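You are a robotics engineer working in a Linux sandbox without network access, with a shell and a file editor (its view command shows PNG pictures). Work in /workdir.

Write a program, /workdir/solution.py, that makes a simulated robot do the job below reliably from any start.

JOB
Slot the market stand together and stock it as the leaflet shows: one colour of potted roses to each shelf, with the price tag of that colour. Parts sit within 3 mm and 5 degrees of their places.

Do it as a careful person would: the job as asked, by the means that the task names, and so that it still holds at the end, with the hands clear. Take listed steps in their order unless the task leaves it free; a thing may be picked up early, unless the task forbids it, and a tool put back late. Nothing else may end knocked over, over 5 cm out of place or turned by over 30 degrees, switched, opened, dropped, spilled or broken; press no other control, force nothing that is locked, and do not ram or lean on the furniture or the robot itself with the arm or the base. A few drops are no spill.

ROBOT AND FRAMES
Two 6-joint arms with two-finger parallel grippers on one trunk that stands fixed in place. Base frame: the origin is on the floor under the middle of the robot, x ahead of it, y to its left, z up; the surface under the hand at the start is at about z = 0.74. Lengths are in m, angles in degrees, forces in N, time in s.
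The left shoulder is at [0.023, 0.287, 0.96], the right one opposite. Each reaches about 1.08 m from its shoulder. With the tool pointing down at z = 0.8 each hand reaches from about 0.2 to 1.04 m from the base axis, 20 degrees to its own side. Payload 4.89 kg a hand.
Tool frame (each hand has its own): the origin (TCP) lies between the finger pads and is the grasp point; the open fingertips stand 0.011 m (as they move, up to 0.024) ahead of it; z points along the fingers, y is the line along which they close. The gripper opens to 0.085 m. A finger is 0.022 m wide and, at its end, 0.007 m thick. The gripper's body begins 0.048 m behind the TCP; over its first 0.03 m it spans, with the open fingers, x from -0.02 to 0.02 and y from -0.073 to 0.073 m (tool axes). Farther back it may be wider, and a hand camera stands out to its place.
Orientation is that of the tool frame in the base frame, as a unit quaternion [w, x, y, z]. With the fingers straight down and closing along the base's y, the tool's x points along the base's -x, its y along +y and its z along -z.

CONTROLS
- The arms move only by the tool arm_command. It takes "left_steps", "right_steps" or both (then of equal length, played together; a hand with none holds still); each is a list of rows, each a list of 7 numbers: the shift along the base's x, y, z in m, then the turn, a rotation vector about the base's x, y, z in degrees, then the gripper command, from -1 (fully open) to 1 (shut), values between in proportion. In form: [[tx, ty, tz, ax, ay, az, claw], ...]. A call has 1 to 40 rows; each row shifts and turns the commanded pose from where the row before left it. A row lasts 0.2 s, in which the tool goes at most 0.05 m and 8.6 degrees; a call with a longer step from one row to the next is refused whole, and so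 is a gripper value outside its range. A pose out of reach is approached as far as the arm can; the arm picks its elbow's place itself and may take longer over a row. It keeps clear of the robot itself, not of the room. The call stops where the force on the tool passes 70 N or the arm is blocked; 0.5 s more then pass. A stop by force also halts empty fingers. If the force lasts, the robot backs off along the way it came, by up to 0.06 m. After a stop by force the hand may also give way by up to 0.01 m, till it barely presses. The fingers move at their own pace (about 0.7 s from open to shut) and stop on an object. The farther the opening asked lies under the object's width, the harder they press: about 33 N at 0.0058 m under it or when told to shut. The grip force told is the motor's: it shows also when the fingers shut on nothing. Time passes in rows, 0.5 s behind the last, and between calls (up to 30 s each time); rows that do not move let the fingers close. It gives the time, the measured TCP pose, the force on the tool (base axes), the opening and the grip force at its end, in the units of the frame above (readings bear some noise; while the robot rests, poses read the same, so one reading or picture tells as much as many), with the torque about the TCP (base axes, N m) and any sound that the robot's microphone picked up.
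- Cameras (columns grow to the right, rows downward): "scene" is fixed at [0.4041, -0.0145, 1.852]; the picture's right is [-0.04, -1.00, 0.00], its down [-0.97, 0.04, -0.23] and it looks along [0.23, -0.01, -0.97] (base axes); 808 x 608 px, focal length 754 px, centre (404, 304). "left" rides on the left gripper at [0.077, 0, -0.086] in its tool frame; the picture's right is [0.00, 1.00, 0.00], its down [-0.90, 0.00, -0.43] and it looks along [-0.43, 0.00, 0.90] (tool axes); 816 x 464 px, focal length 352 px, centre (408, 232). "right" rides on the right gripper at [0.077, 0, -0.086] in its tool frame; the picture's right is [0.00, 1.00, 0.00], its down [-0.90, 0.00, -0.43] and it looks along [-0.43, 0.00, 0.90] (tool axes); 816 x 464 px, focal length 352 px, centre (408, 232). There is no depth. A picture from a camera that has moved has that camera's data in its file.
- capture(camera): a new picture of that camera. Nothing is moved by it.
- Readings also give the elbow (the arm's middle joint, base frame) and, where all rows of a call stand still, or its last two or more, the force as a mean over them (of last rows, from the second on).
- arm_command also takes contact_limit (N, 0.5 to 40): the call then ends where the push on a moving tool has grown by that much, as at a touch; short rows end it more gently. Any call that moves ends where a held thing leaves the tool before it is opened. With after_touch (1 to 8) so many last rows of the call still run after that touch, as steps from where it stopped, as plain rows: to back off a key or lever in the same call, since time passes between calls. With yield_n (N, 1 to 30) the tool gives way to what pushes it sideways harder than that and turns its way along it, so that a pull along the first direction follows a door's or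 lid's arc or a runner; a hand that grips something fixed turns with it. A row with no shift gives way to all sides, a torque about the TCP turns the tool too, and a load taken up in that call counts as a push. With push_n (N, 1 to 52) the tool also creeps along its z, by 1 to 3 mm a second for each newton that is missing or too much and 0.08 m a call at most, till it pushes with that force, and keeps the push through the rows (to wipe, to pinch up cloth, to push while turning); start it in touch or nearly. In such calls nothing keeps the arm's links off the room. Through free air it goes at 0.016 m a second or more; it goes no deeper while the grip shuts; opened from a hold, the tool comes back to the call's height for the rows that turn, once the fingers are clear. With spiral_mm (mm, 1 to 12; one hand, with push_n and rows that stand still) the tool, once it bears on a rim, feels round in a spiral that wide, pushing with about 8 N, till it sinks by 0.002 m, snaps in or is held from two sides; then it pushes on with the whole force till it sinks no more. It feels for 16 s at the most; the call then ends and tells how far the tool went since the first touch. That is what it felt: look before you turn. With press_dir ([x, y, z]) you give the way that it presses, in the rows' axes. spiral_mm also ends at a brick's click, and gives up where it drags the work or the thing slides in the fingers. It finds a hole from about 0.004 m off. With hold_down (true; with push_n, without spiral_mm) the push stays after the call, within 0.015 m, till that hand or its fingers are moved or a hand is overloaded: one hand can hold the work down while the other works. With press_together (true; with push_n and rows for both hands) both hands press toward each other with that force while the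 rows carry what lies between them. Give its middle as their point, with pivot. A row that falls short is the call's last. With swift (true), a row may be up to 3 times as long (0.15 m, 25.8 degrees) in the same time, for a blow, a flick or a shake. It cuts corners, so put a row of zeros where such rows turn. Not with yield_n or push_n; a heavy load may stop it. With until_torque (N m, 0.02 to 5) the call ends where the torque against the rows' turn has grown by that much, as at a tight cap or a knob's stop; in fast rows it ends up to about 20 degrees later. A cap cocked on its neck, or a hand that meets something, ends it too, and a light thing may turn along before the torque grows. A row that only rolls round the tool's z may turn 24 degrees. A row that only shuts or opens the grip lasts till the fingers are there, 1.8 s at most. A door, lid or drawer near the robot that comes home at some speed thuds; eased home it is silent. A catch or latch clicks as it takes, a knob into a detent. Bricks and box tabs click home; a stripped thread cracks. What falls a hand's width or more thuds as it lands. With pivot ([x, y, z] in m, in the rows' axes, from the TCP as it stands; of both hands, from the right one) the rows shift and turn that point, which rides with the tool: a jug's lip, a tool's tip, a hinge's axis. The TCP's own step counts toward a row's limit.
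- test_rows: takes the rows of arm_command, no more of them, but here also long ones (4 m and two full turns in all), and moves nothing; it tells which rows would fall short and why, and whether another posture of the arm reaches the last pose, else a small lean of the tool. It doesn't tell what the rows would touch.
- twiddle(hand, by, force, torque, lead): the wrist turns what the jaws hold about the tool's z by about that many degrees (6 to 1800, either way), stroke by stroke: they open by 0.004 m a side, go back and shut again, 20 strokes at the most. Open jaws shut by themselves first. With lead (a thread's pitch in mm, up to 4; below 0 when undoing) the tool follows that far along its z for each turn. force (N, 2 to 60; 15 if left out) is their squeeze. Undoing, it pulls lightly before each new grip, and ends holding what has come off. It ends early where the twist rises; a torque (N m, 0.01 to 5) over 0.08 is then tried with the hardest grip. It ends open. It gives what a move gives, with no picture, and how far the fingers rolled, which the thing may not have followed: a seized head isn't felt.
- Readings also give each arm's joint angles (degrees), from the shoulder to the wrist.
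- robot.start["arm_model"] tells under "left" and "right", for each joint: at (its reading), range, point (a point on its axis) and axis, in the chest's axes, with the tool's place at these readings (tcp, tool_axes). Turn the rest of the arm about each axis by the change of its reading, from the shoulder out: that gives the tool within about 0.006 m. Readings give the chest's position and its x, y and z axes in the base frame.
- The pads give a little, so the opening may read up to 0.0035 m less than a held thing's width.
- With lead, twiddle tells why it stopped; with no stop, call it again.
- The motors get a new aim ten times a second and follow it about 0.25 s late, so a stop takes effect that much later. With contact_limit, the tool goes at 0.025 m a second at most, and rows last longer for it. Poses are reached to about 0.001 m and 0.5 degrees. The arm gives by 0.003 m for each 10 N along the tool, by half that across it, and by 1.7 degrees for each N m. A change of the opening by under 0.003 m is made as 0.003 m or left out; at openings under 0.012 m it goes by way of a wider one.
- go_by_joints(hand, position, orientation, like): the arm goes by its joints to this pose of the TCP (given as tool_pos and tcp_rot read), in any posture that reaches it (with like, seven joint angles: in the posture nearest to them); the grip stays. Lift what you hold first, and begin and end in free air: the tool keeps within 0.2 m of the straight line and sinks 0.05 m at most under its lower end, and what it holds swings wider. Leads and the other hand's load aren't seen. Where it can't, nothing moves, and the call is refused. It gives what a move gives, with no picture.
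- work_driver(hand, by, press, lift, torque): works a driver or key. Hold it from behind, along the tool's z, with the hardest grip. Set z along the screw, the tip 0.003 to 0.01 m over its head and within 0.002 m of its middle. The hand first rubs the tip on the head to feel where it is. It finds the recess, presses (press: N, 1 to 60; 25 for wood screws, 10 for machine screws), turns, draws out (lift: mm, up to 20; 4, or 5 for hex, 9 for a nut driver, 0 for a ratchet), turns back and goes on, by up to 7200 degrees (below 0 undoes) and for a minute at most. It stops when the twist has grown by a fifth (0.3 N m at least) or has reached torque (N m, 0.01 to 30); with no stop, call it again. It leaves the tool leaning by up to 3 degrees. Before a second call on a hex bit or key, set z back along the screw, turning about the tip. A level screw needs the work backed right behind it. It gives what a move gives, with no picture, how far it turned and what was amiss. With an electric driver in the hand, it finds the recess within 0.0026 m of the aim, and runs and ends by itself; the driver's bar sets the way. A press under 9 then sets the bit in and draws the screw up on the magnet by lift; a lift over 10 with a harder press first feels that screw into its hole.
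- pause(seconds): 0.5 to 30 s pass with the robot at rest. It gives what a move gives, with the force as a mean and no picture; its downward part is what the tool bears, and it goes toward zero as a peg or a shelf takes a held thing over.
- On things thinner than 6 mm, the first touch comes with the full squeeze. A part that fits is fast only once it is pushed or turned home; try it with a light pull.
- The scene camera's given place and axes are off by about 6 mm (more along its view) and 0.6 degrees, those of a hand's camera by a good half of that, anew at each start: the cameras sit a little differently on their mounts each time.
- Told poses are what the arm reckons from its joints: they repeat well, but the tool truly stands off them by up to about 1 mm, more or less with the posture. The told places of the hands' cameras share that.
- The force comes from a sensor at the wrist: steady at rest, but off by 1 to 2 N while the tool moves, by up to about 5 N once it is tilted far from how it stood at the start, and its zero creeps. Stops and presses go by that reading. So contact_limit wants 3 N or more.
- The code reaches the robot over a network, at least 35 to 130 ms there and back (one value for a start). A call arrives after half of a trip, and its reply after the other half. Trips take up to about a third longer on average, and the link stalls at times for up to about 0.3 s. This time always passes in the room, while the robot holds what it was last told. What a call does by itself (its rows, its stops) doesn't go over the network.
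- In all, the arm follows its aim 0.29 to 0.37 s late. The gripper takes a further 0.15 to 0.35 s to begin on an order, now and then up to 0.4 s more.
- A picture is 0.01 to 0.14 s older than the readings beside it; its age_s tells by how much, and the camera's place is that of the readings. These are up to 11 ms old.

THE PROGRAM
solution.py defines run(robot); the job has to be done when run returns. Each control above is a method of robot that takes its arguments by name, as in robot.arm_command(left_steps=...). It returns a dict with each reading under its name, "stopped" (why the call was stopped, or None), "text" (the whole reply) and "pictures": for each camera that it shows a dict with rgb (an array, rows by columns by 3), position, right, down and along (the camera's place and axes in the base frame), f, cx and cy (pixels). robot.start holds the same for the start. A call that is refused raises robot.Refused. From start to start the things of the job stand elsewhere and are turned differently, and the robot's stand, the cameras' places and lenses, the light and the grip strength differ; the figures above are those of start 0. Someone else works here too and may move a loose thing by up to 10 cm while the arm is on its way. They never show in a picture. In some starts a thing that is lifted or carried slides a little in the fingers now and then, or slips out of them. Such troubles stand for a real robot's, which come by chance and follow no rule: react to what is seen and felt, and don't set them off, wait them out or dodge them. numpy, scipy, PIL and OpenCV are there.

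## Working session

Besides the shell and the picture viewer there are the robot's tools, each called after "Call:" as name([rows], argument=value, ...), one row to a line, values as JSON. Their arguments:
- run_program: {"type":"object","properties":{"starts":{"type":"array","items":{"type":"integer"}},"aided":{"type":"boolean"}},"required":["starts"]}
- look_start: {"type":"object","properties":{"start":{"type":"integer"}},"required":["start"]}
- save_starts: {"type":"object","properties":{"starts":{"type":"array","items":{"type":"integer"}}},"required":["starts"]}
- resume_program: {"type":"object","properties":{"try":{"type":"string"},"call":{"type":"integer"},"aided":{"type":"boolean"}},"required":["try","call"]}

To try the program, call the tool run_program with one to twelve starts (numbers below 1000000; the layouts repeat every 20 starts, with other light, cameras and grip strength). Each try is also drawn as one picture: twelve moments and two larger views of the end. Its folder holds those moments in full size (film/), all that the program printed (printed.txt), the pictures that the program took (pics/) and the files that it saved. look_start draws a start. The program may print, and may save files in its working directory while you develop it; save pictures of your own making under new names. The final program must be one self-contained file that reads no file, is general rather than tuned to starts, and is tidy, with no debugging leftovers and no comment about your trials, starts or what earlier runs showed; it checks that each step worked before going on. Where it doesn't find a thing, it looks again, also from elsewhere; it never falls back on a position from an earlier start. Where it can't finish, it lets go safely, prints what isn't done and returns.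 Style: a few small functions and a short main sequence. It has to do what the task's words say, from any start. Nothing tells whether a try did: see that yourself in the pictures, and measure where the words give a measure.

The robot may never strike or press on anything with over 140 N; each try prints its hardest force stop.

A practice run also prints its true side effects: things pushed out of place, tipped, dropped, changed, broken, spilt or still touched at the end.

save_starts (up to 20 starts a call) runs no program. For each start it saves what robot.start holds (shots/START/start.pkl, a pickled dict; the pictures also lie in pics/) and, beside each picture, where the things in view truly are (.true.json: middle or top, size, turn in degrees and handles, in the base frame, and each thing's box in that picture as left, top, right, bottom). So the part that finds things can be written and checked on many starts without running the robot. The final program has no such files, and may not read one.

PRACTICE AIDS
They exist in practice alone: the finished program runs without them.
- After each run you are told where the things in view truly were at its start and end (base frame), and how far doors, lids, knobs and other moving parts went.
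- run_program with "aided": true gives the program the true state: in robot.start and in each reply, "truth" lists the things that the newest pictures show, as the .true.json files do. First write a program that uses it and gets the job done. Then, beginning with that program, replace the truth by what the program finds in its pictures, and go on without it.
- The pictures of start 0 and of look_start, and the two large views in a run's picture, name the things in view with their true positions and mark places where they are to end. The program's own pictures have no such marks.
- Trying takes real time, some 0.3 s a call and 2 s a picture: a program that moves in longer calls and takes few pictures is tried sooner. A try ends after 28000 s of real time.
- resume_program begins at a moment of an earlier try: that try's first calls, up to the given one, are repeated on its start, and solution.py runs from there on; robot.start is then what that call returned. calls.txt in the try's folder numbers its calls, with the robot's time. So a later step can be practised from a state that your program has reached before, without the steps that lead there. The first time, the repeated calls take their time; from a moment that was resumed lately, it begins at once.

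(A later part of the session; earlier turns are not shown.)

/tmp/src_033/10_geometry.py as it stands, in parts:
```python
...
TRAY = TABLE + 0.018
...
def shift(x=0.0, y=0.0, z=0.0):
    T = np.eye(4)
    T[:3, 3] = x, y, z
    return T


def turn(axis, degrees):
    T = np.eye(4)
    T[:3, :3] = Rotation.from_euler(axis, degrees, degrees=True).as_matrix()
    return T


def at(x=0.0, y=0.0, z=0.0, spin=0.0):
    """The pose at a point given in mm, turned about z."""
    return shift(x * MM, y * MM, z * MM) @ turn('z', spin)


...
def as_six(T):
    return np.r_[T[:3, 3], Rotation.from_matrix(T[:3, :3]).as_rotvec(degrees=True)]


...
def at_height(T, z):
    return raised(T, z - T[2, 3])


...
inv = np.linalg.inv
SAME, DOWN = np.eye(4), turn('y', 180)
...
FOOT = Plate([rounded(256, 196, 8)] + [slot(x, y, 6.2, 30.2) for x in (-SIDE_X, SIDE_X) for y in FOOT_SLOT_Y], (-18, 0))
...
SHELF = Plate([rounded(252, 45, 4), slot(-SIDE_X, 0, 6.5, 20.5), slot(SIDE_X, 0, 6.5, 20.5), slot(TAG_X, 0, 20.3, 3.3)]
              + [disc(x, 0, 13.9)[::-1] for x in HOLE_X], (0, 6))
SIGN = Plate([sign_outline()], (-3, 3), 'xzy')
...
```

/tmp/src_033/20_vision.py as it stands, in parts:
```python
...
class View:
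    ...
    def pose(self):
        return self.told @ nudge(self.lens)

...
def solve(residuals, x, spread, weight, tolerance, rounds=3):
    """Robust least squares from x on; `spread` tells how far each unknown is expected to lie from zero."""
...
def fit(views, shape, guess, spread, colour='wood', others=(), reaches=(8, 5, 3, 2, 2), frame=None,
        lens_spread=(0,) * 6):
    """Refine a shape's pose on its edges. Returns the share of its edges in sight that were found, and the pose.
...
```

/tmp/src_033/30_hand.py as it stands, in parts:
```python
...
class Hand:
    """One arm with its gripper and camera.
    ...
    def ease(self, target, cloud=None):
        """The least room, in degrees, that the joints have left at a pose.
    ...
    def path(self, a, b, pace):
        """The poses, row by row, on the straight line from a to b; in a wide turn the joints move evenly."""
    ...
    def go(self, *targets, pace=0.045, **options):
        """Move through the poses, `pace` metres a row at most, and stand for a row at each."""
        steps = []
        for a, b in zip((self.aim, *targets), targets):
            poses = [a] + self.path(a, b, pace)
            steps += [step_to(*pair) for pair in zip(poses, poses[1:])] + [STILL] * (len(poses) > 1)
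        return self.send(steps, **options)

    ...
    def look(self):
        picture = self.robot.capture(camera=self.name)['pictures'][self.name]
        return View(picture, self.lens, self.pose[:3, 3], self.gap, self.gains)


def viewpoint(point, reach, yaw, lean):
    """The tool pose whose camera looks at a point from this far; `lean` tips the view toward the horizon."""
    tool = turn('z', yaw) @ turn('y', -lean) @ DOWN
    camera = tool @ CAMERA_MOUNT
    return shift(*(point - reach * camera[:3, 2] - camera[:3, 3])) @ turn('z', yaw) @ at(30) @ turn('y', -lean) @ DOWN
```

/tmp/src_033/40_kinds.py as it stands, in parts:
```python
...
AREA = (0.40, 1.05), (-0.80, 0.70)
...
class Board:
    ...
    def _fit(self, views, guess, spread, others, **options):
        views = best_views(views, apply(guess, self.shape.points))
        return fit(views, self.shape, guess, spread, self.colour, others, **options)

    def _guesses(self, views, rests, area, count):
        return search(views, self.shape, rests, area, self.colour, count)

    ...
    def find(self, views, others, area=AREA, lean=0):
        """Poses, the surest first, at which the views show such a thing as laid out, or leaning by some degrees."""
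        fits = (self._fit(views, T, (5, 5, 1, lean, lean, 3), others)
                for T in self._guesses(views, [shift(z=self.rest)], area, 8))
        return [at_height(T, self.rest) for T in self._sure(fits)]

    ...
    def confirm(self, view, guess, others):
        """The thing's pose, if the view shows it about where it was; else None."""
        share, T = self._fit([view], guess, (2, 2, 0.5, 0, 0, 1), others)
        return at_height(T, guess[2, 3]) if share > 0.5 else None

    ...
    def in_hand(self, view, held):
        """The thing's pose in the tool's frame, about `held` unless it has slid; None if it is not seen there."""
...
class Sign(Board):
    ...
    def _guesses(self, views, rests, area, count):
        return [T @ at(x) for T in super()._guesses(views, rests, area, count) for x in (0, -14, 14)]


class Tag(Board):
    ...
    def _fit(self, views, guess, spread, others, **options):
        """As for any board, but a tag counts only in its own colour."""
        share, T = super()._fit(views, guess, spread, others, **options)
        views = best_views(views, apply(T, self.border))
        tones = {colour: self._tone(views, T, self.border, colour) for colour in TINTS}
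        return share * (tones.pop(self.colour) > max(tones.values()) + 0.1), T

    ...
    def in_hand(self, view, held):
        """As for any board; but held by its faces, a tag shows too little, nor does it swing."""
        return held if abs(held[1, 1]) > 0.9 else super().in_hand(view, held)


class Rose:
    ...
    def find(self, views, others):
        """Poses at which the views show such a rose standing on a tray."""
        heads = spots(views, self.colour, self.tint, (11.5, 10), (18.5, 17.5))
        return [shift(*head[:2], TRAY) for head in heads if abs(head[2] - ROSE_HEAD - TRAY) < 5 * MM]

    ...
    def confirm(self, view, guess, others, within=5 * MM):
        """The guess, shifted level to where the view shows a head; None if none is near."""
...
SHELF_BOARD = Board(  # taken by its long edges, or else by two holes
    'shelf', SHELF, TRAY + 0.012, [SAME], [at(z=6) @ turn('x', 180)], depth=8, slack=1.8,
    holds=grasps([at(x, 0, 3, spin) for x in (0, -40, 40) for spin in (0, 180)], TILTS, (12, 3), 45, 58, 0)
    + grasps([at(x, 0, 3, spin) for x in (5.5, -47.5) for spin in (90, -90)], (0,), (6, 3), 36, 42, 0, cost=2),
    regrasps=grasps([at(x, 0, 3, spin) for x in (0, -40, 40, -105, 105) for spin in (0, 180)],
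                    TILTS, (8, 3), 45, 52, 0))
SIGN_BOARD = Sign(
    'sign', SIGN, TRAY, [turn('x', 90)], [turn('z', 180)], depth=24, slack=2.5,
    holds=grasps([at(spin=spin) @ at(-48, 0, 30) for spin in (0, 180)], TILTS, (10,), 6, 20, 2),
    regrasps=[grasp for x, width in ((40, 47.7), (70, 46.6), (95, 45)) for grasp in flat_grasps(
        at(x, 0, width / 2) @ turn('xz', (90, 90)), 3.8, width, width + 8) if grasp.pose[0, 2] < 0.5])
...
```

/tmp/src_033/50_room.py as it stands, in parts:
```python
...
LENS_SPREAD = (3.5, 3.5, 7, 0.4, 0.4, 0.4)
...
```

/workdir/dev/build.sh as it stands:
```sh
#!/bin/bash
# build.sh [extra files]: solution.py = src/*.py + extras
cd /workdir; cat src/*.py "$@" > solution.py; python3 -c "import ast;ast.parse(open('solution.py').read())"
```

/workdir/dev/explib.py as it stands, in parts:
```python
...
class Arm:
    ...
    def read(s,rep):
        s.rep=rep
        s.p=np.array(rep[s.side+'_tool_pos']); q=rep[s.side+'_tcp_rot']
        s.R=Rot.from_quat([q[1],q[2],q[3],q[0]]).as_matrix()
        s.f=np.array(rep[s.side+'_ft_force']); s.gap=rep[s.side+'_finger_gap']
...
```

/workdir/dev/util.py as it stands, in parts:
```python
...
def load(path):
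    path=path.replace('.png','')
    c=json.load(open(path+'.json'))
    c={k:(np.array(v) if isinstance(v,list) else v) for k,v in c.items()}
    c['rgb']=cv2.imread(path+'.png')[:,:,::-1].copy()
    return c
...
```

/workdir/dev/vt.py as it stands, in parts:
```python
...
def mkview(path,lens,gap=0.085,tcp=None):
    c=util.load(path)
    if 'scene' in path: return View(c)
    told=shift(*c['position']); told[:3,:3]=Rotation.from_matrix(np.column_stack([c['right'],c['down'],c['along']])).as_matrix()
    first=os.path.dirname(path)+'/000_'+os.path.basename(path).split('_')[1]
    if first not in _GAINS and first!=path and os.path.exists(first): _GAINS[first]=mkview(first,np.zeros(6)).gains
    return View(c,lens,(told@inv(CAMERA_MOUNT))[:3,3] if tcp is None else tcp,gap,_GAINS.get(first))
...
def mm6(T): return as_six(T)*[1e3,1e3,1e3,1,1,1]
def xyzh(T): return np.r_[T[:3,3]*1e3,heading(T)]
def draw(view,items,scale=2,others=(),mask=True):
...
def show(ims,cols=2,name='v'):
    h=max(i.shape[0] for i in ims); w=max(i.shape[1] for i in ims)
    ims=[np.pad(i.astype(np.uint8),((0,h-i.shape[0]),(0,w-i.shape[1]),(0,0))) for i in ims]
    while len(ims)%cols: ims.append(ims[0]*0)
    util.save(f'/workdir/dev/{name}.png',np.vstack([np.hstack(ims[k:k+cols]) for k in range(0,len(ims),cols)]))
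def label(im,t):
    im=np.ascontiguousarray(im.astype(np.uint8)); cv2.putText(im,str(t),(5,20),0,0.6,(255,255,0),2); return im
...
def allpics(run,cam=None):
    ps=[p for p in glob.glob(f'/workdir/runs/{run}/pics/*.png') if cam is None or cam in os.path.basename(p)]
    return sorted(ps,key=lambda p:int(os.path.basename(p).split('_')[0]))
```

```bash
cd /workdir && sed -n '160,215p' runs/034_start218/calls.txt | cut -c1-220; cat > dev/t70.py <<'E'
exec(open('/workdir/dev/vt.py').read())
ims=[label(util.load(f'/workdir/runs/034_start218/pics/{n}_left.png')['rgb'].copy(),n) for n in ('195','197','202','208')]
show(ims)
E
python dev/t70.py
```

```text
160 334.6 s arm_command
161 335.9 s arm_command
162 337.4 s arm_command
163 338.6 s arm_command
164 338.6 s capture
165 342.6 s arm_command
166 342.6 s capture
167 346.4 s arm_command
168 347.9 s arm_command
169 353.6 s arm_command
170 353.6 s capture
171 359.8 s arm_command
172 363.2 s arm_command
173 364.5 s arm_command
174 366.0 s arm_command
175 368.4 s arm_command
176 368.4 s capture
177 372.9 s arm_command
178 375.9 s arm_command
179 377.8 s arm_command
180 377.8 s capture
181 380.4 s arm_command
182 380.4 s capture
183 383.7 s arm_command
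184 383.8 s capture
185 389.6 s arm_command
186 389.7 s capture
187 392.2 s arm_command
188 392.3 s capture
189 424.8 s arm_command
190 424.9 s capture
191 427.4 s arm_command
192 427.5 s capture
193 430.8 s arm_command
194 430.9 s capture
195 436.2 s arm_command
196 436.3 s capture
197 438.9 s arm_command
198 439.0 s capture
199 471.4 s arm_command
200 471.5 s capture
201 474.1 s arm_command
202 474.1 s capture
203 477.5 s arm_command
204 477.6 s capture
205 482.9 s arm_command
206 482.9 s capture
207 485.5 s arm_command
208 485.5 s capture
209 518.0 s arm_command
210 518.1 s capture
211 520.6 s arm_command
212 520.7 s capture
213 524.0 s arm_command
214 524.1 s capture
215 529.4 s arm_command
```

View /workdir/dev/v.png

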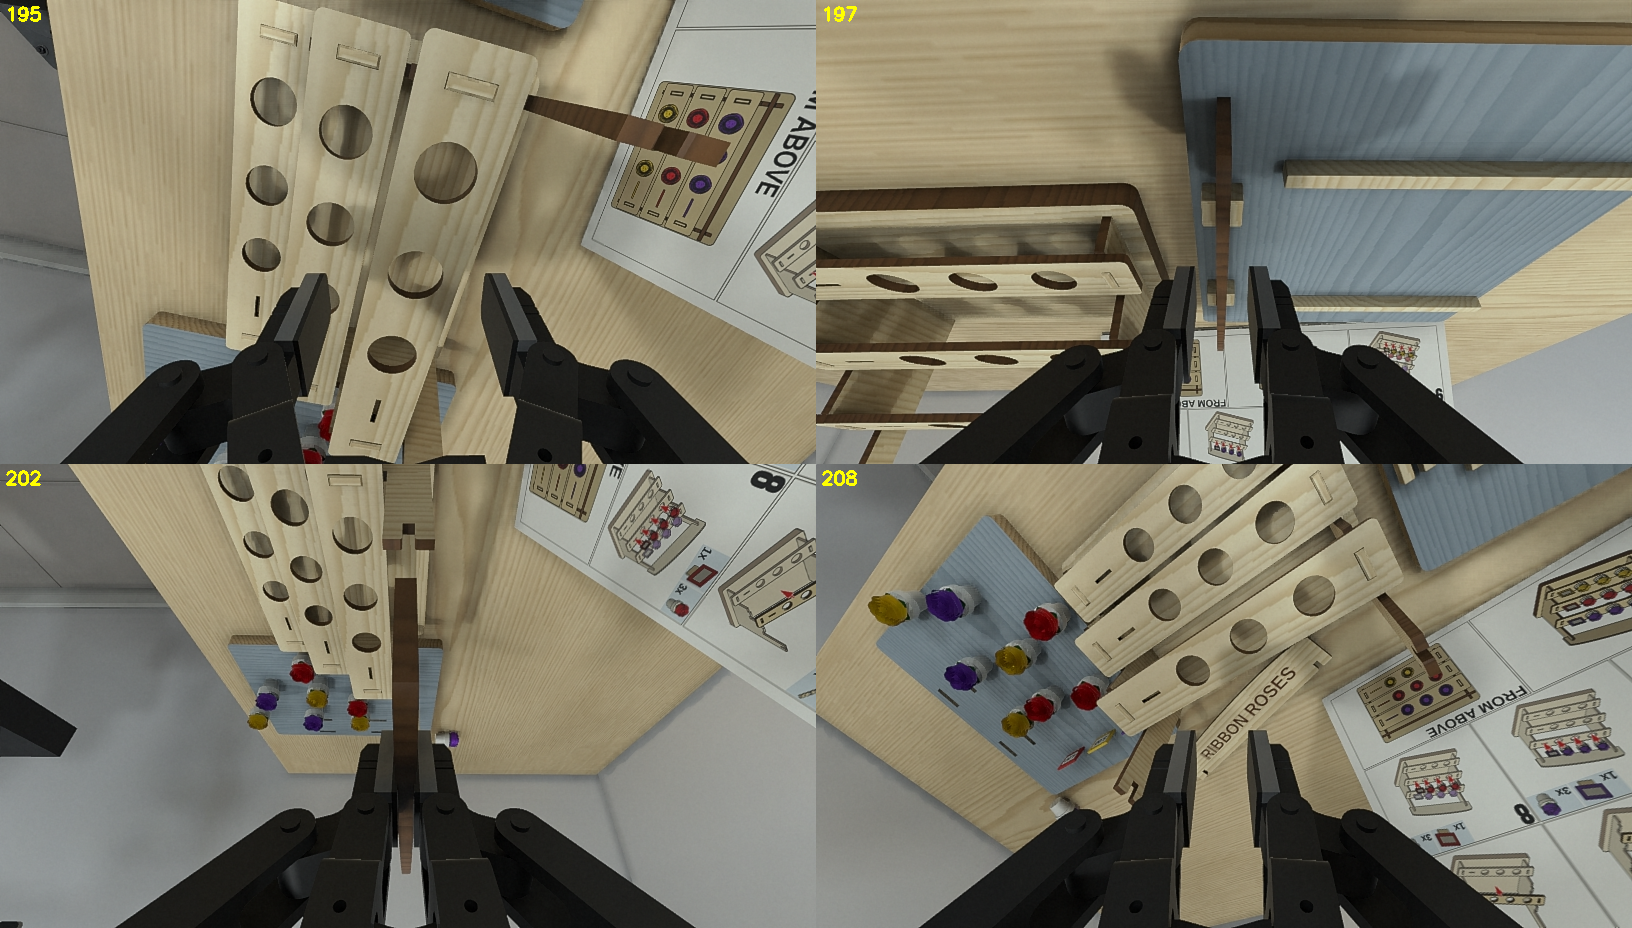

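```bash
cd /workdir && sed -n '148,182p' runs/034_start218/calls.txt | cut -c1-220 | tr '\n' ';'; cat dev/trace.py
```

```text
148 306.5 s arm_command;149 307.9 s arm_command;150 309.8 s arm_command;151 309.8 s capture;152 314.5 s arm_command;153 314.6 s capture;154 318.3 s arm_command;155 320.0 s arm_command;156 325.2 s arm_command;157 325.3 s capture;158 328.6 s arm_command;159 332.5 s arm_command;160 334.6 s arm_command;161 335.9 s arm_command;162 337.4 s arm_command;163 338.6 s arm_command;164 338.6 s capture;165 342.6 s arm_command;166 342.6 s capture;167 346.4 s arm_command;168 347.9 s arm_command;169 353.6 s arm_command;170 353.6 s capture;171 359.8 s arm_command;172 363.2 s arm_command;173 364.5 s arm_command;174 366.0 s arm_command;175 368.4 s arm_command;176 368.4 s capture;177 372.9 s arm_command;178 375.9 s arm_command;179 377.8 s arm_command;180 377.8 s capture;181 380.4 s arm_command;182 380.4 s capture;
# ======== dev tracing
import time, os, pickle, traceback
np.set_printoptions(precision=2,suppress=True,linewidth=170)
_S={'n':0,'t':0,'room':None,'seat':None,'rep':{}}
_RESUME=None
_DROP={}
def P(*a):
    with open('log.txt','a') as f: print('[%d %.0f]'%(_S['n'],_S['t']),*a,file=f)
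_K=np.array([1e3,1e3,1e3,1,1,1])
def mm6(T): return as_six(T)*_K
def heading(T): return np.degrees(np.arctan2(T[1, 0], T[0, 0]))
def xyzh(T): return np.r_[T[:3,3]*1e3,heading(T)]
class _Robot:
    def __init__(s,r): s.r=r; s.start=r.start; s.Refused=r.Refused
    def __getattr__(s,name):
        def call(**k):
            rep=getattr(s.r,name)(**k); _S['n']+=1; _S['t']=rep.get('clock',_S['t'])
            if name!='capture': _S['rep']=rep; _S['truth']=rep.get('truth')
            else:
                c=k['camera']; _S[c]=_S.get(c,0)+1; P('  capture',c)
                h=getattr(_S['room'],c,None)
                _S.setdefault('caps',[]).append(dict(n=_S['n'],cam=c,k=_S[c],gap=h and h.gap,tcp=h and h.pose[:3,3],truth=rep.get('truth')))
                pickle.dump(_S['caps'],open('caps.pkl','wb'))
            return rep
        return call
def _wrap(name,before=None,after=None,owner=None):
    f=getattr(owner,name) if owner else globals()[name]
    def g(*a,**k):
        if before: before(*a,**k)
        t=time.time()
        try: r=f(*a,**k)
        except Trouble as e:
            _S['seat']=None
            if not getattr(e,'told',0): P('TROUBLE in',name,e,None if e.spot is None else (e.spot*1e3).round())
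            e.told=1; raise
        _S['dt']=time.time()-t
        try: after and after(r,*a,**k)
        except Exception as e: P('tracefail',name,e)
        return r
    setattr(owner,name,g) if owner else globals().update({name:g})
def _sent(r,h,steps,**o):
    rep=_S['rep']
    if not steps: return
    extra=[l for l in rep['text'].split('\n') if not l.startswith(('left','right','chest','clock','stopped','stops so')) and l.strip()]
    if o or r or extra or len(steps)==1 or _S['seat'] is not None:
        P('   ',h.name[0],len(steps),'CL%d'%o['contact_limit'] if o else '',(h.pose[:3,3]*1e3).round(1) if _S['seat'] is None else 'e %s'%(step_to(_S['seat'],h.pose)*_K).round(1),'F',np.array(rep[h.name+'_ft_force']),'gap %.1f'%(h.gap*1e3),'TOUCH' if r and 'changed by as much' in r else (r or '')[:110],*extra)
_wrap('send',after=_sent,owner=Hand)
def _snap(room,*a):
    st=dict(stand=room.stand,built=[i for i,(k,T) in enumerate(FRAME+STOCK) if room.filled(T)],loose={k.name:v for k,v in room.loose.items()},
            vacant=[room.vacant[s] for s in (ROSE,TAG,SIDE,SHELF,SIGN)],snags=room.snags,
            hands=[(h.lens.copy(),h.claw,h.bound,h.aim,h.chain.__dict__) for h in room.hands],gains=[h.gains for h in room.hands])
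    pickle.dump(st,open('state_%d.pkl'%_S['n'],'wb'))
def _tilt(T): return np.degrees(np.arccos(np.clip(T[2,2],-1,1)))
def _loose(room,kinds=KINDS): return {k.name:[xyzh(T).round().astype(int).tolist()+(['TILT %.0f'%_tilt(T)] if T[2,2]<0.995 else []) for T in room.loose[k]] for k in kinds if room.loose[k]}
def _lacks(room): return 'LACKS',[k.name for k in KINDS if room.lacks(k)]
_wrap('__init__',lambda room,r:_S.update(room=room),owner=Room)
_wrap('set_in',lambda room,kind,place:(_snap(room),P('=====',kind.name,(place[:3,3]*1e3).round())))
_wrap('plan',after=lambda r,room,kind,*a:P('  plan %.1f'%r.cost,*(() if r.hand is None else (r.hand.name,'at',xyzh(r.pose).round(),'grasp',mm6(r.grasp.pose@DOWN).round(),'tool',mm6(r.pose@r.twin@r.grasp.pose@DOWN).round()))))
for _n in ('fetch','put','check','pick','line_up'): _wrap(_n)
_wrap('hand_over',lambda room,h:P('HANDOVER',h.name),lambda r,room,h:P('HANDED'))
_wrap('recover',lambda room,k,p,spot:spot is None or _snap(room))
_wrap('lay_down',lambda room,h,g:P('LAYDOWN',xyzh(g).round(),'tilt %.0f'%_tilt(g)))
_wrap('recover',lambda room,k,p,spot:spot is None or P('RECOVER',(spot*1e3).round()))
_wrap('review',lambda room:(_snap(room),P('===== review')))
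_wrap('insert',lambda h,seat:(_S.update(seat=seat,n0=_S['n'])),lambda r,h,seat:(_S.update(seat=None),P('  inserted',h.load.name,'calls',_S['n']-_S['n0'],(step_to(seat,h.pose)*_K).round(1),'early %.1f'%(early(h.grasp,h.held)*1e3))))
_wrap('calibrate',after=lambda r,room,h:P('calib',h.name,len(r),xyzh(room.stand),h.lens*_K,'bound %.3f'%h.bound),owner=Room)
_wrap('take_stock',after=lambda r,room,v:P('stock',len(v),'%.0fs'%_S['dt'],_loose(room),*_lacks(room)),owner=Room)
_wrap('rescan',after=lambda r,room,v,spot,kinds:P('rescan',len(v),(spot*1e3).round(),'%.0fs'%_S['dt'],_loose(room,dict.fromkeys([*ROSES.values(),*kinds])),*_lacks(room)),owner=Room)
_wrap('stray',after=lambda r,room,v,c,vis:r is None or P('stray',c.name,(r*1e3).round()),owner=Room)
_wrap('sight_stand',lambda room,*a:_S.update(stand=room.stand),lambda r,room,v,*a:P('  stand',len(v),'q%.2f'%_S['q'],mm6(inv(_S['stand'])@room.stand)[[0,1,5]]),owner=Room)
_wrap('fit',after=lambda r,*a,**k:_S.update(q=r[0]))
_d=lambda a,b:None if b is None else mm6(inv(a)@b).round(1)
for _c in (Board,Rose):
    _wrap('over_seat',after=lambda r,k,v,seat,o:P('  over_seat',k.name,_d(seat,r),*(() if r is None else ('miss %.1f'%(1e3*distance(apply(r,k.marks),apply(seat,k.marks)).max()),))),owner=_c)
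_wrap('confirm',after=lambda r,k,v,g,o:P('  confirm',k.name,'q%.2f'%_S['q'],_d(g,r)),owner=Board)
_wrap('confirm',after=lambda r,k,v,g,o,within=None:within or P('  confirm',k.name,None if r is None else ((r-g)[:2,3]*1e3).round(1)),owner=Rose)
_wrap('in_hand',after=lambda r,k,v,held:P('  in_hand',k.name,None if r is None else (step_to(held,r)*_K).round(1)),owner=Board)
_line_up=line_up
def line_up(room,hand,place):
    i=[k for k,(_,T) in enumerate(FRAME+STOCK) if T is place][0]
    if _DROP.get(i):
        share,height=_DROP[i].pop(0)
        if height is None:
            def send(steps,**o):
                del hand.send
                hand.send(steps[:max(1,int(round(share*len(steps))))]); P('FORCED DROP at',xyzh(hand.pose).round()); hand.grip(WIDE)
            hand.send=send
            return _line_up(room,hand,place)
        to=lookout(hand.load,room.stand@place@inv(hand.held)); T=stepped(hand.aim,step_to(hand.aim,to)*share)
        room.travel(hand,at_height(T,max(T[2,3],hand.aim[2,3]+height))); P('FORCED DROP'); hand.grip(WIDE)
    return _line_up(room,hand,place)
_explore=Room.explore
def _restore(room):
    if not _RESUME: return _explore(room)
    st=pickle.load(open(_RESUME,'rb')); kinds={k.name:k for k in KINDS}
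    room.stand=st['stand']; room.built=[(FRAME+STOCK)[i] for i in st['built']]; room.loose={kinds[n]:v for n,v in st['loose'].items()}
    room.vacant.update(zip((ROSE,TAG,SIDE,SHELF,SIGN),st['vacant'])); room.snags=st['snags']; room.headroom=LOW
    for h,(lens,claw,bound,aim,ch) in zip(room.hands,st['hands']):
        h.lens[:]=lens; h.claw=claw; h.bound=bound; h.aim=aim; h.chain.__dict__.update(ch); h.gains=st['gains'][h is room.right]
Room.explore=_restore
_run=run
def run(robot):
    if 'arm_model' not in robot.start: robot.start['arm_model']=pickle.load(open('/workdir/shots/0/start.pkl','rb'))['arm_model']
    if _RESUME: robot.start['pictures']=pickle.load(open('/workdir/shots/0/start.pkl','rb'))['pictures']
    try: _run(_Robot(robot)); P('END')
    except Exception:
        P(traceback.format_exc()); print('EXC',traceback.format_exc()[-300:])
_wrap('gauge',lambda room,h,p:_S.update(held=h.held),lambda r,room,h,p:P('  gauge',(step_to(_S['held'],h.held)*_K).round(1)))
_wrap('explore',after=lambda r,room:P('MEM',__import__('resource').getrusage(0).ru_maxrss//1024),owner=Room)
```

View /workdir/runs/034_start218/film/09_354s.png

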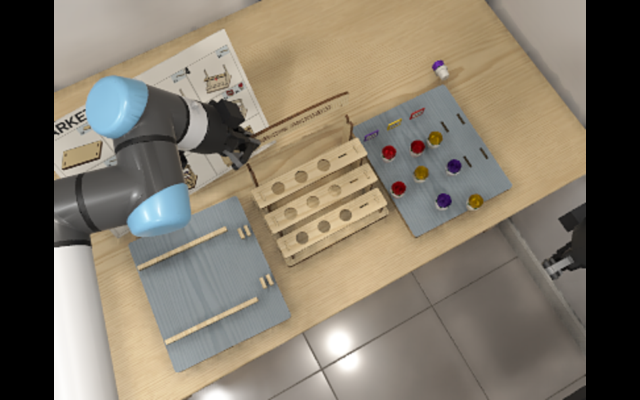

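```bash
cd /workdir
cat > dev/peek.py <<'E'


def run(robot):
    s = robot.start
    print(s['text'][:1500])
    for cam in ('left', 'scene'):
        robot.capture(camera=cam)
    import pickle
    s0 = pickle.load(open('/workdir/shots/0/start.pkl', 'rb'))
    s['arm_model'], s['pictures'] = s0['arm_model'], s0['pictures']
    h = Hand(robot, 'right')
    h.bound = 0.6
    for spot, reach, yaw, lean in (((0.84, -0.235, 0.92), 0.25, 40, 25), ((0.84, -0.235, 0.92), 0.22, 0, 40), ((0.84, -0.235, 0.92), 0.22, 70, 40)):
        T = viewpoint(np.array(spot), reach, yaw, lean)
        print(as_six(T).round(3), h.ease(T))
        if h.chain.solve(T) is not None and T[1, 3] < -0.2:
            print(h.go(at_height(h.aim, 1.15), at_height(T, 1.15), T))
            h.look()
    r = robot.pause(seconds=1)
    print(r['text'][:600])
E
dev/build.sh dev/peek.py; python - <<'E'
exec(open('/workdir/dev/vt.py').read())
for spot, reach, yaw, lean in (((0.84, -0.235, 0.92), 0.25, 40, 25), ((0.84, -0.235, 0.92), 0.22, 0, 40), ((0.84, -0.235, 0.92), 0.22, 70, 40)):
    T = viewpoint(np.array(spot), reach, yaw, lean); print(mm6(T))
E
```

```text
[ 796.44 -271.55 1033.52  -53.38  146.67   11.83]
[ 784.03 -235.    994.74    0.    140.      0.  ]
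[ 820.86 -287.6   994.74  -82.79  118.24   30.13]
```

Call:
resume_program(try="034_start218", call=172, aided=true)

```text
start 218: the program ran to its end; ended at 379 s after 9 calls; force stops 0; side effects: ds sign is still touched; picture: runs/035_start218/film.png
truly, at the start (base frame, m): stand foot middle [0.765, -0.125, 0.749], turned -90.0 degrees; stepped side middle [0.74, -0.475, 0.837], turned -91.0 degrees; stepped side middle [0.739, -0.52, 0.837], turned -91.0 degrees; stand shelf middle [0.732, 0.27, 0.773], turned -3.0 degrees; potted rose middle [0.707, -0.352, 0.782], turned -171.0 degrees; potted rose middle [0.595, -0.42, 0.782], turned -66.0 degrees; potted rose middle [0.764, -0.425, 0.782], turned -91.0 degrees; price tag middle [0.846, -0.369, 0.767], turned -91.0 degrees; stand shelf middle [0.729, 0.197, 0.773], turned -3.0 degrees; potted rose middle [0.764, -0.378, 0.782], turned 78.0 degrees; potted rose middle [0.784, -0.314, 0.782], turned -55.0 degrees; potted rose middle [0.7, -0.288, 0.782], turned 88.0 degrees; price tag middle [0.844, -0.431, 0.767], turned -91.0 degrees; stand shelf middle [0.725, 0.124, 0.773], turned -3.0 degrees; potted rose middle [0.924, -0.553, 0.756], turned 86.0 degrees; potted rose middle [0.629, -0.36, 0.782], turned -91.0 degrees
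truly, at the end (base frame, m): stand foot middle [0.766, -0.125, 0.749], turned -90.0 degrees; stepped side middle [0.767, -0.235, 0.837], turned -90.0 degrees; stepped side middle [0.767, -0.014, 0.837], turned -90.0 degrees; stand shelf middle [0.803, -0.124, 0.859], turned -90.0 degrees; potted rose middle [0.707, -0.352, 0.782], turned -171.0 degrees; potted rose middle [0.595, -0.42, 0.782], turned -66.0 degrees; potted rose middle [0.764, -0.425, 0.782], turned -91.0 degrees; price tag middle [0.846, -0.369, 0.767], turned -91.0 degrees; stand shelf middle [0.704, -0.124, 0.787], turned -90.0 degrees; potted rose middle [0.764, -0.378, 0.782], turned 78.0 degrees; potted rose middle [0.784, -0.314, 0.782], turned -55.0 degrees; potted rose middle [0.7, -0.288, 0.782], turned 88.0 degrees; stand shelf middle [0.754, -0.124, 0.823], turned -90.0 degrees; potted rose middle [0.924, -0.553, 0.756], turned 86.0 degrees; potted rose middle [0.629, -0.36, 0.782], turned -91.0 degrees; potted rose middle [0.686, -0.424, 0.782], turned 89.0 degrees
clock: 363.2
left_tool_pos: [0.8414, -0.0703, 0.9447]
left_tcp_rot: [0.186, 0.689, 0.676, -0.185]
left_ft_force: [0.2, -0.4, -2.0]
left_moment: [-0.04, 0.02, -0.01]
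left_finger_gap: 0.0061
left_finger_force: 29.4
left_joint angles: [16.2, 59.2, 0.0, 36.6, 105.0, 60.9, -72.4]
left_elbow: [0.409, 0.311, 1.177]
right_tool_pos: [0.4202, -0.3486, 1.1]
right_tcp_rot: [-0.002, -0.001, 1.0, 0.0]
right_ft_force: [-0.5, 0.6, -0.4]
right_moment: [-0.09, -0.08, -0.03]
right_finger_gap: 0.0199
right_finger_force: 0.0
right_joint angles: [-10.2, -20.5, 0.0, 112.8, 92.1, 90.0, -10.3]
right_elbow: [-0.0862, -0.3872, 1.3581]
left joints allow a turn about the tool's z of: [100.0, -240.0]
chest position: [0.0001, 0.0002, 0.9601]
chest axes: [[1.0, 0.0, 0.0], [0.0, 1.0, 0.0], [0.0, 0.0, 1.0]]
stopped in row 13 (left hand): the force on the tool changed by as much as was asked; the commanded pose now lies on the row's line, as far along as the tool got
[  0.796  -0.272   1.034 -53.383 146.669  11.835] 57.76193260856212
None
[  0.784  -0.235   0.995   0.    140.      0.   ] 64.6330435345395
None
[  0.821  -0.288   0.995 -82.794 118.243  30.135] -1.0
None
clock: 379.3
left_tool_pos: [0.8416, -0.0702, 0.9448]
left_tcp_rot: [0.186, 0.689, 0.676, -0.184]
left_ft_force: [0.2, 0.3, -2.2]
left_mean force: [0.25, 0.21, -2.28]
left_moment: [-0.13, 0.03, -0.03]
left_finger_gap: 0.0061
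left_finger_force: 29.7
left_joint angles: [16.2, 59.2, 0.0, 36.6, 105.0, 60.9, -72.4]
left_elbow: [0.409, 0.311, 1.177]
right_tool_pos: [0.8212, -0.288, 0.995]
right_tcp_rot: [0.28, -0.538, 0.771, 0.196]
right_ft_force: [0.4, -0.6, 0.8]
right_mean force: [0.45, -0.62, 0.67]
right_moment: [0.02, 0.03, 0.1]
right_finger_gap: 0.0851
right_finger_force: 0.1
right_joint angles
```

```bash
cd /workdir; ls runs/035_start218/pics; cat > dev/t70.py <<'E'
exec(open('/workdir/dev/vt.py').read())
ps=allpics('035_start218')
ims=[label(util.load(p)['rgb'].copy(),p.split('/')[-1]) for p in ps if 'scene' not in p][-4:]
show(ims)
E
python dev/t70.py
```

```text
206_left.json
206_left.png
207_scene.json
207_scene.png
209_right.json
209_right.png
211_right.json
211_right.png
213_right.json
213_right.png
```

View /workdir/dev/v.png

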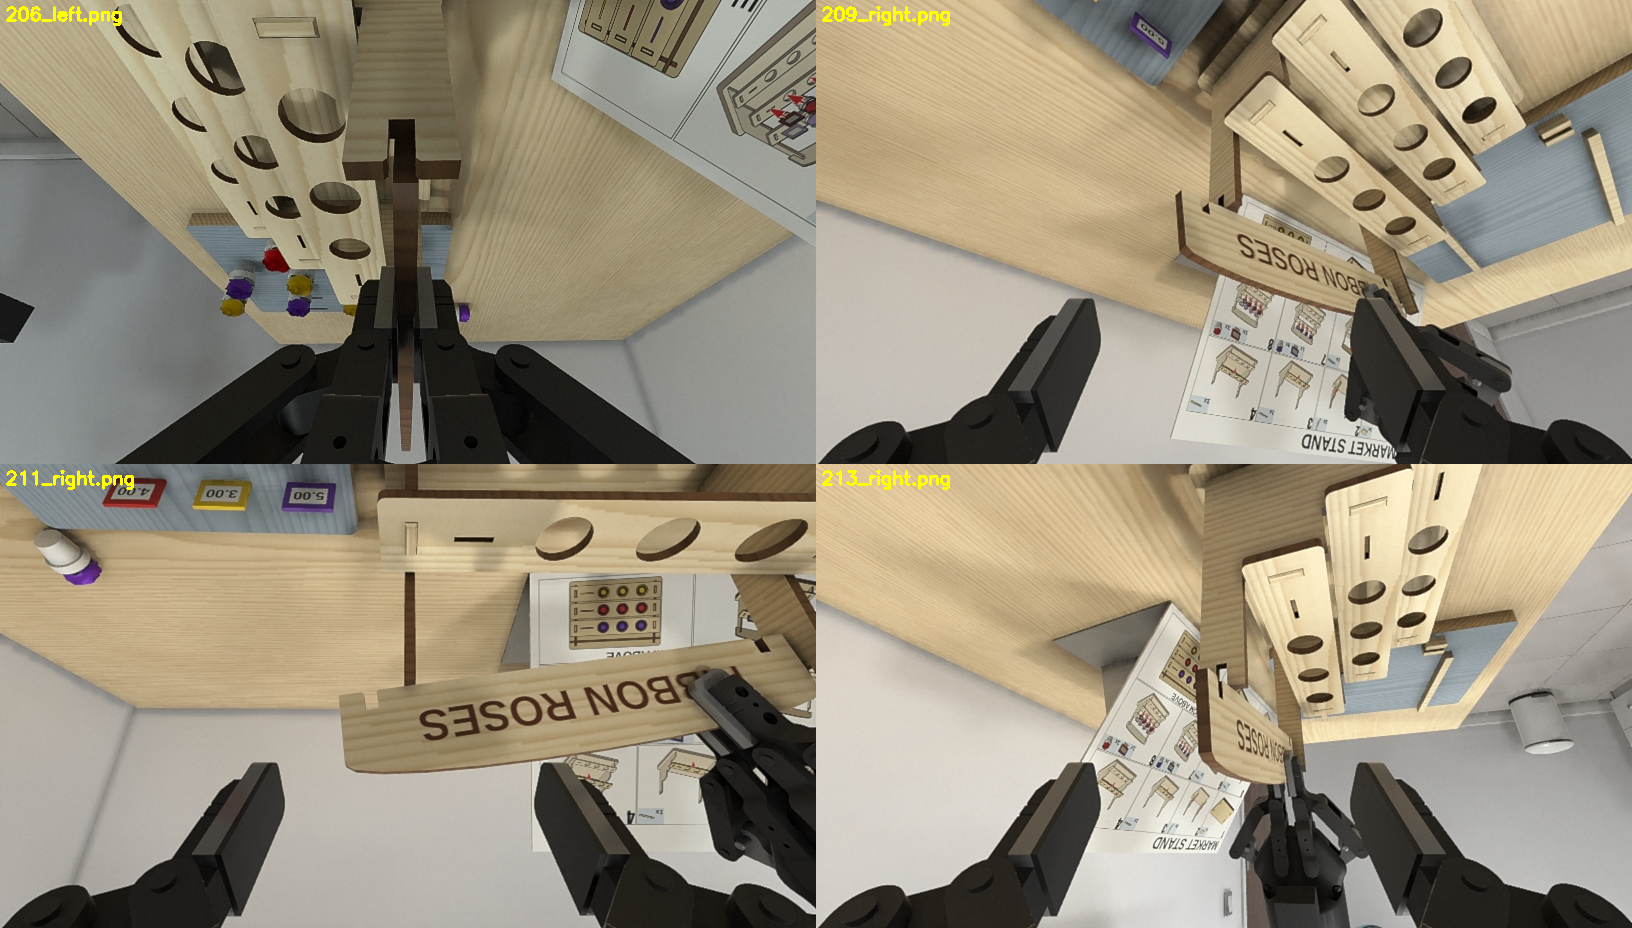

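```bash
cd /workdir && cat > dev/t71.py <<'E'
exec(open('/workdir/dev/vt.py').read())
run='034_start218'
ps=allpics(run,'left'); print([os.path.basename(p) for p in ps])
lens=np.zeros(6)
views=[mkview(p,lens) for p in ps[1:7]]
foot=shift(0.7655,-0.125,TRAY)@turn('z',-90)
for ch,re in ((views[-5:],(14,10,6,3,2)),(views,(4,3,2))):
    sh,foot=fit(ch,FOOT,foot,(10,10,3,0,0,2),reaches=re,lens_spread=LENS_SPREAD); print(sh,xyzh(foot),lens*[1e3,1e3,1e3,1,1,1])
pickle.dump(lens,open('/tmp/lens218.pkl','wb'))
lensR=np.zeros(6)
pr=allpics(run,'right')
vr=[mkview(p,lensR) for p in pr[1:9]]
for ch,re in ((vr[-5:],(14,10,6,3,2)),(vr,(4,3,2))):
    sh,foot=fit(ch,FOOT,foot,(10,10,3,0,0,2),reaches=re,lens_spread=LENS_SPREAD); print(sh,xyzh(foot),lensR*[1e3,1e3,1e3,1,1,1])
allv=views+vr
shelves=SHELF_BOARD.find(allv,[(FOOT,foot)])
print([xyzh(T) for T in shelves])
oth=[(FOOT,foot)]+[(SHELF,T) for T in shelves[:3]]
for T in SIGN_BOARD._guesses(allv,[shift(z=TRAY)],AREA,8):
    s,F=SIGN_BOARD._fit(allv,T,(5,5,1,0,0,3),oth); print('%.2f'%s,xyzh(T),xyzh(F))
signs=SIGN_BOARD.find(allv,oth)
v=mkview(f'/workdir/runs/{run}/pics/197_left.png',lens,0.02)
print('tool',mm6(v.tool))
seen=SIGN_BOARD.confirm(v,signs[0],[]); print(xyzh(seen))
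w=mkview(f'/workdir/runs/{run}/pics/202_left.png',lens,0.006)
ims=[draw(v,[(SIGN,seen)],1)]
for g in SIGN_BOARD.grasps:
    for tw in SIGN_BOARD.twins:
        d=mm6(inv(v.tool)@seen@tw@g.pose@at(z=-60))
        if np.abs(d[3:]).max()<3: print('grasp',mm6(g.pose@DOWN),d); G=g
held=SIGN_BOARD.in_hand(w,inv(G.pose)); print(mm6(G.pose@held))
ims.append(draw(w,[(SIGN,w.tool@held)],1))
for dx in range(-20,21,4):
    s,T=fit([w],SIGN,w.tool@inv(G.pose)@at(dx),(2,0.5,2,0.4,3,0.7),frame=w.tool); print(dx,'%.2f'%s,mm6(G.pose@inv(w.tool)@T))
show(ims)
E
python dev/t71.py
```

```text
['000_left.png', '003_left.png', '006_left.png', '008_left.png', '011_left.png', '013_left.png', '016_left.png', '129_left.png', '134_left.png', '143_left.png', '145_left.png', '150_left.png', '174_left.png', '180_left.png', '183_left.png', '187_left.png', '195_left.png', '197_left.png', '202_left.png', '208_left.png']
0.8999241849886277 [ 764.02 -124.22  757.03  -89.86] [-0.42  0.23 -5.23 -0.2   0.33 -0.05]
0.9132755170113409 [ 764.01 -124.25  756.93  -89.94] [-0.31 -0.33 -5.15 -0.3   0.3   0.01]
0.9000819000819 [ 764.28 -124.34  759.29  -89.92] [-1.28 -1.82  3.07 -0.17  0.27  0.01]
0.8909001956947162 [ 764.28 -124.33  759.28  -89.89] [-1.61 -1.99  3.07 -0.21  0.34 -0.01]
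[array([730.77, 269.99, 770.  ,  -2.73]), array([727.26, 197.49, 770.  ,  -2.83]), array([724.06, 124.27, 770.  ,  -2.75])]
0.43 [730.   241.   758.   177.34] [726.96 243.35 753.96 177.01]
0.35 [743.98 240.35 758.   177.34] [745.69 241.67 753.79 176.5 ]
0.47 [716.02 241.65 758.   177.34] [714.94 244.09 755.44 177.15]
0.34 [478.    46.   758.   -90.44] [475.89  48.85 758.42 -89.79]
0.35 [478.11  60.   758.   -90.44] [475.8   66.57 758.32 -89.75]
0.34 [477.89  32.   758.   -90.44] [475.92  30.85 758.54 -89.73]
0.31 [526.     7.   758.    90.44] [526.18  11.5  758.65  90.14]
0.30 [526.11  -7.   758.    90.44] [526.28  -7.55 757.48  90.15]
0.31 [525.89  21.   758.    90.44] [526.27  20.12 757.69  90.14]
0.34 [478.   202.   758.   -90.44] [475.36 200.26 757.59 -90.04]
0.35 [478.11 216.   758.   -90.44] [475.37 204.92 757.48 -90.05]
0.34 [477.89 188.   758.   -90.44] [475.4  173.11 757.58 -89.97]
0.32 [ 526.   -137.    758.     90.44] [ 526.8  -132.08  756.43   90.21]
0.29 [ 526.11 -151.    758.     90.44] [ 526.87 -144.61  756.41   90.17]
0.32 [ 525.89 -123.    758.     90.44] [ 526.76 -117.96  756.22   90.16]
0.39 [748.   289.   758.   177.34] [746.1  287.96 757.81 177.09]
0.35 [761.98 288.35 758.   177.34] [756.07 287.37 758.12 177.04]
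0.39 [734.02 289.65 758.   177.34] [730.91 288.77 757.6  177.23]
0.35 [730.   223.   758.   177.34] [722.79 222.84 758.87 176.66]
0.31 [743.98 222.35 758.   177.34] [741.98 221.29 759.31 176.73]
0.35 [716.02 223.65 758.   177.34] [721.86 222.91 758.79 176.67]
0.39 [526.   151.   758.    90.44] [526.18 138.59 757.5   90.17]
0.39 [526.11 137.   758.    90.44] [526.14 131.82 757.73  90.1 ]
0.34 [525.89 165.   758.    90.44] [526.02 179.17 757.98  90.18]
tool [616.3   61.48 851.63   2.92 149.97  -0.72]Traceback (most recent call last):
  File "/workdir/dev/t71.py", line 24, in <module>
    seen=SIGN_BOARD.confirm(v,signs[0],[]); print(xyzh(seen))
                              ~~~~~^^^
IndexError: list index out of range
```

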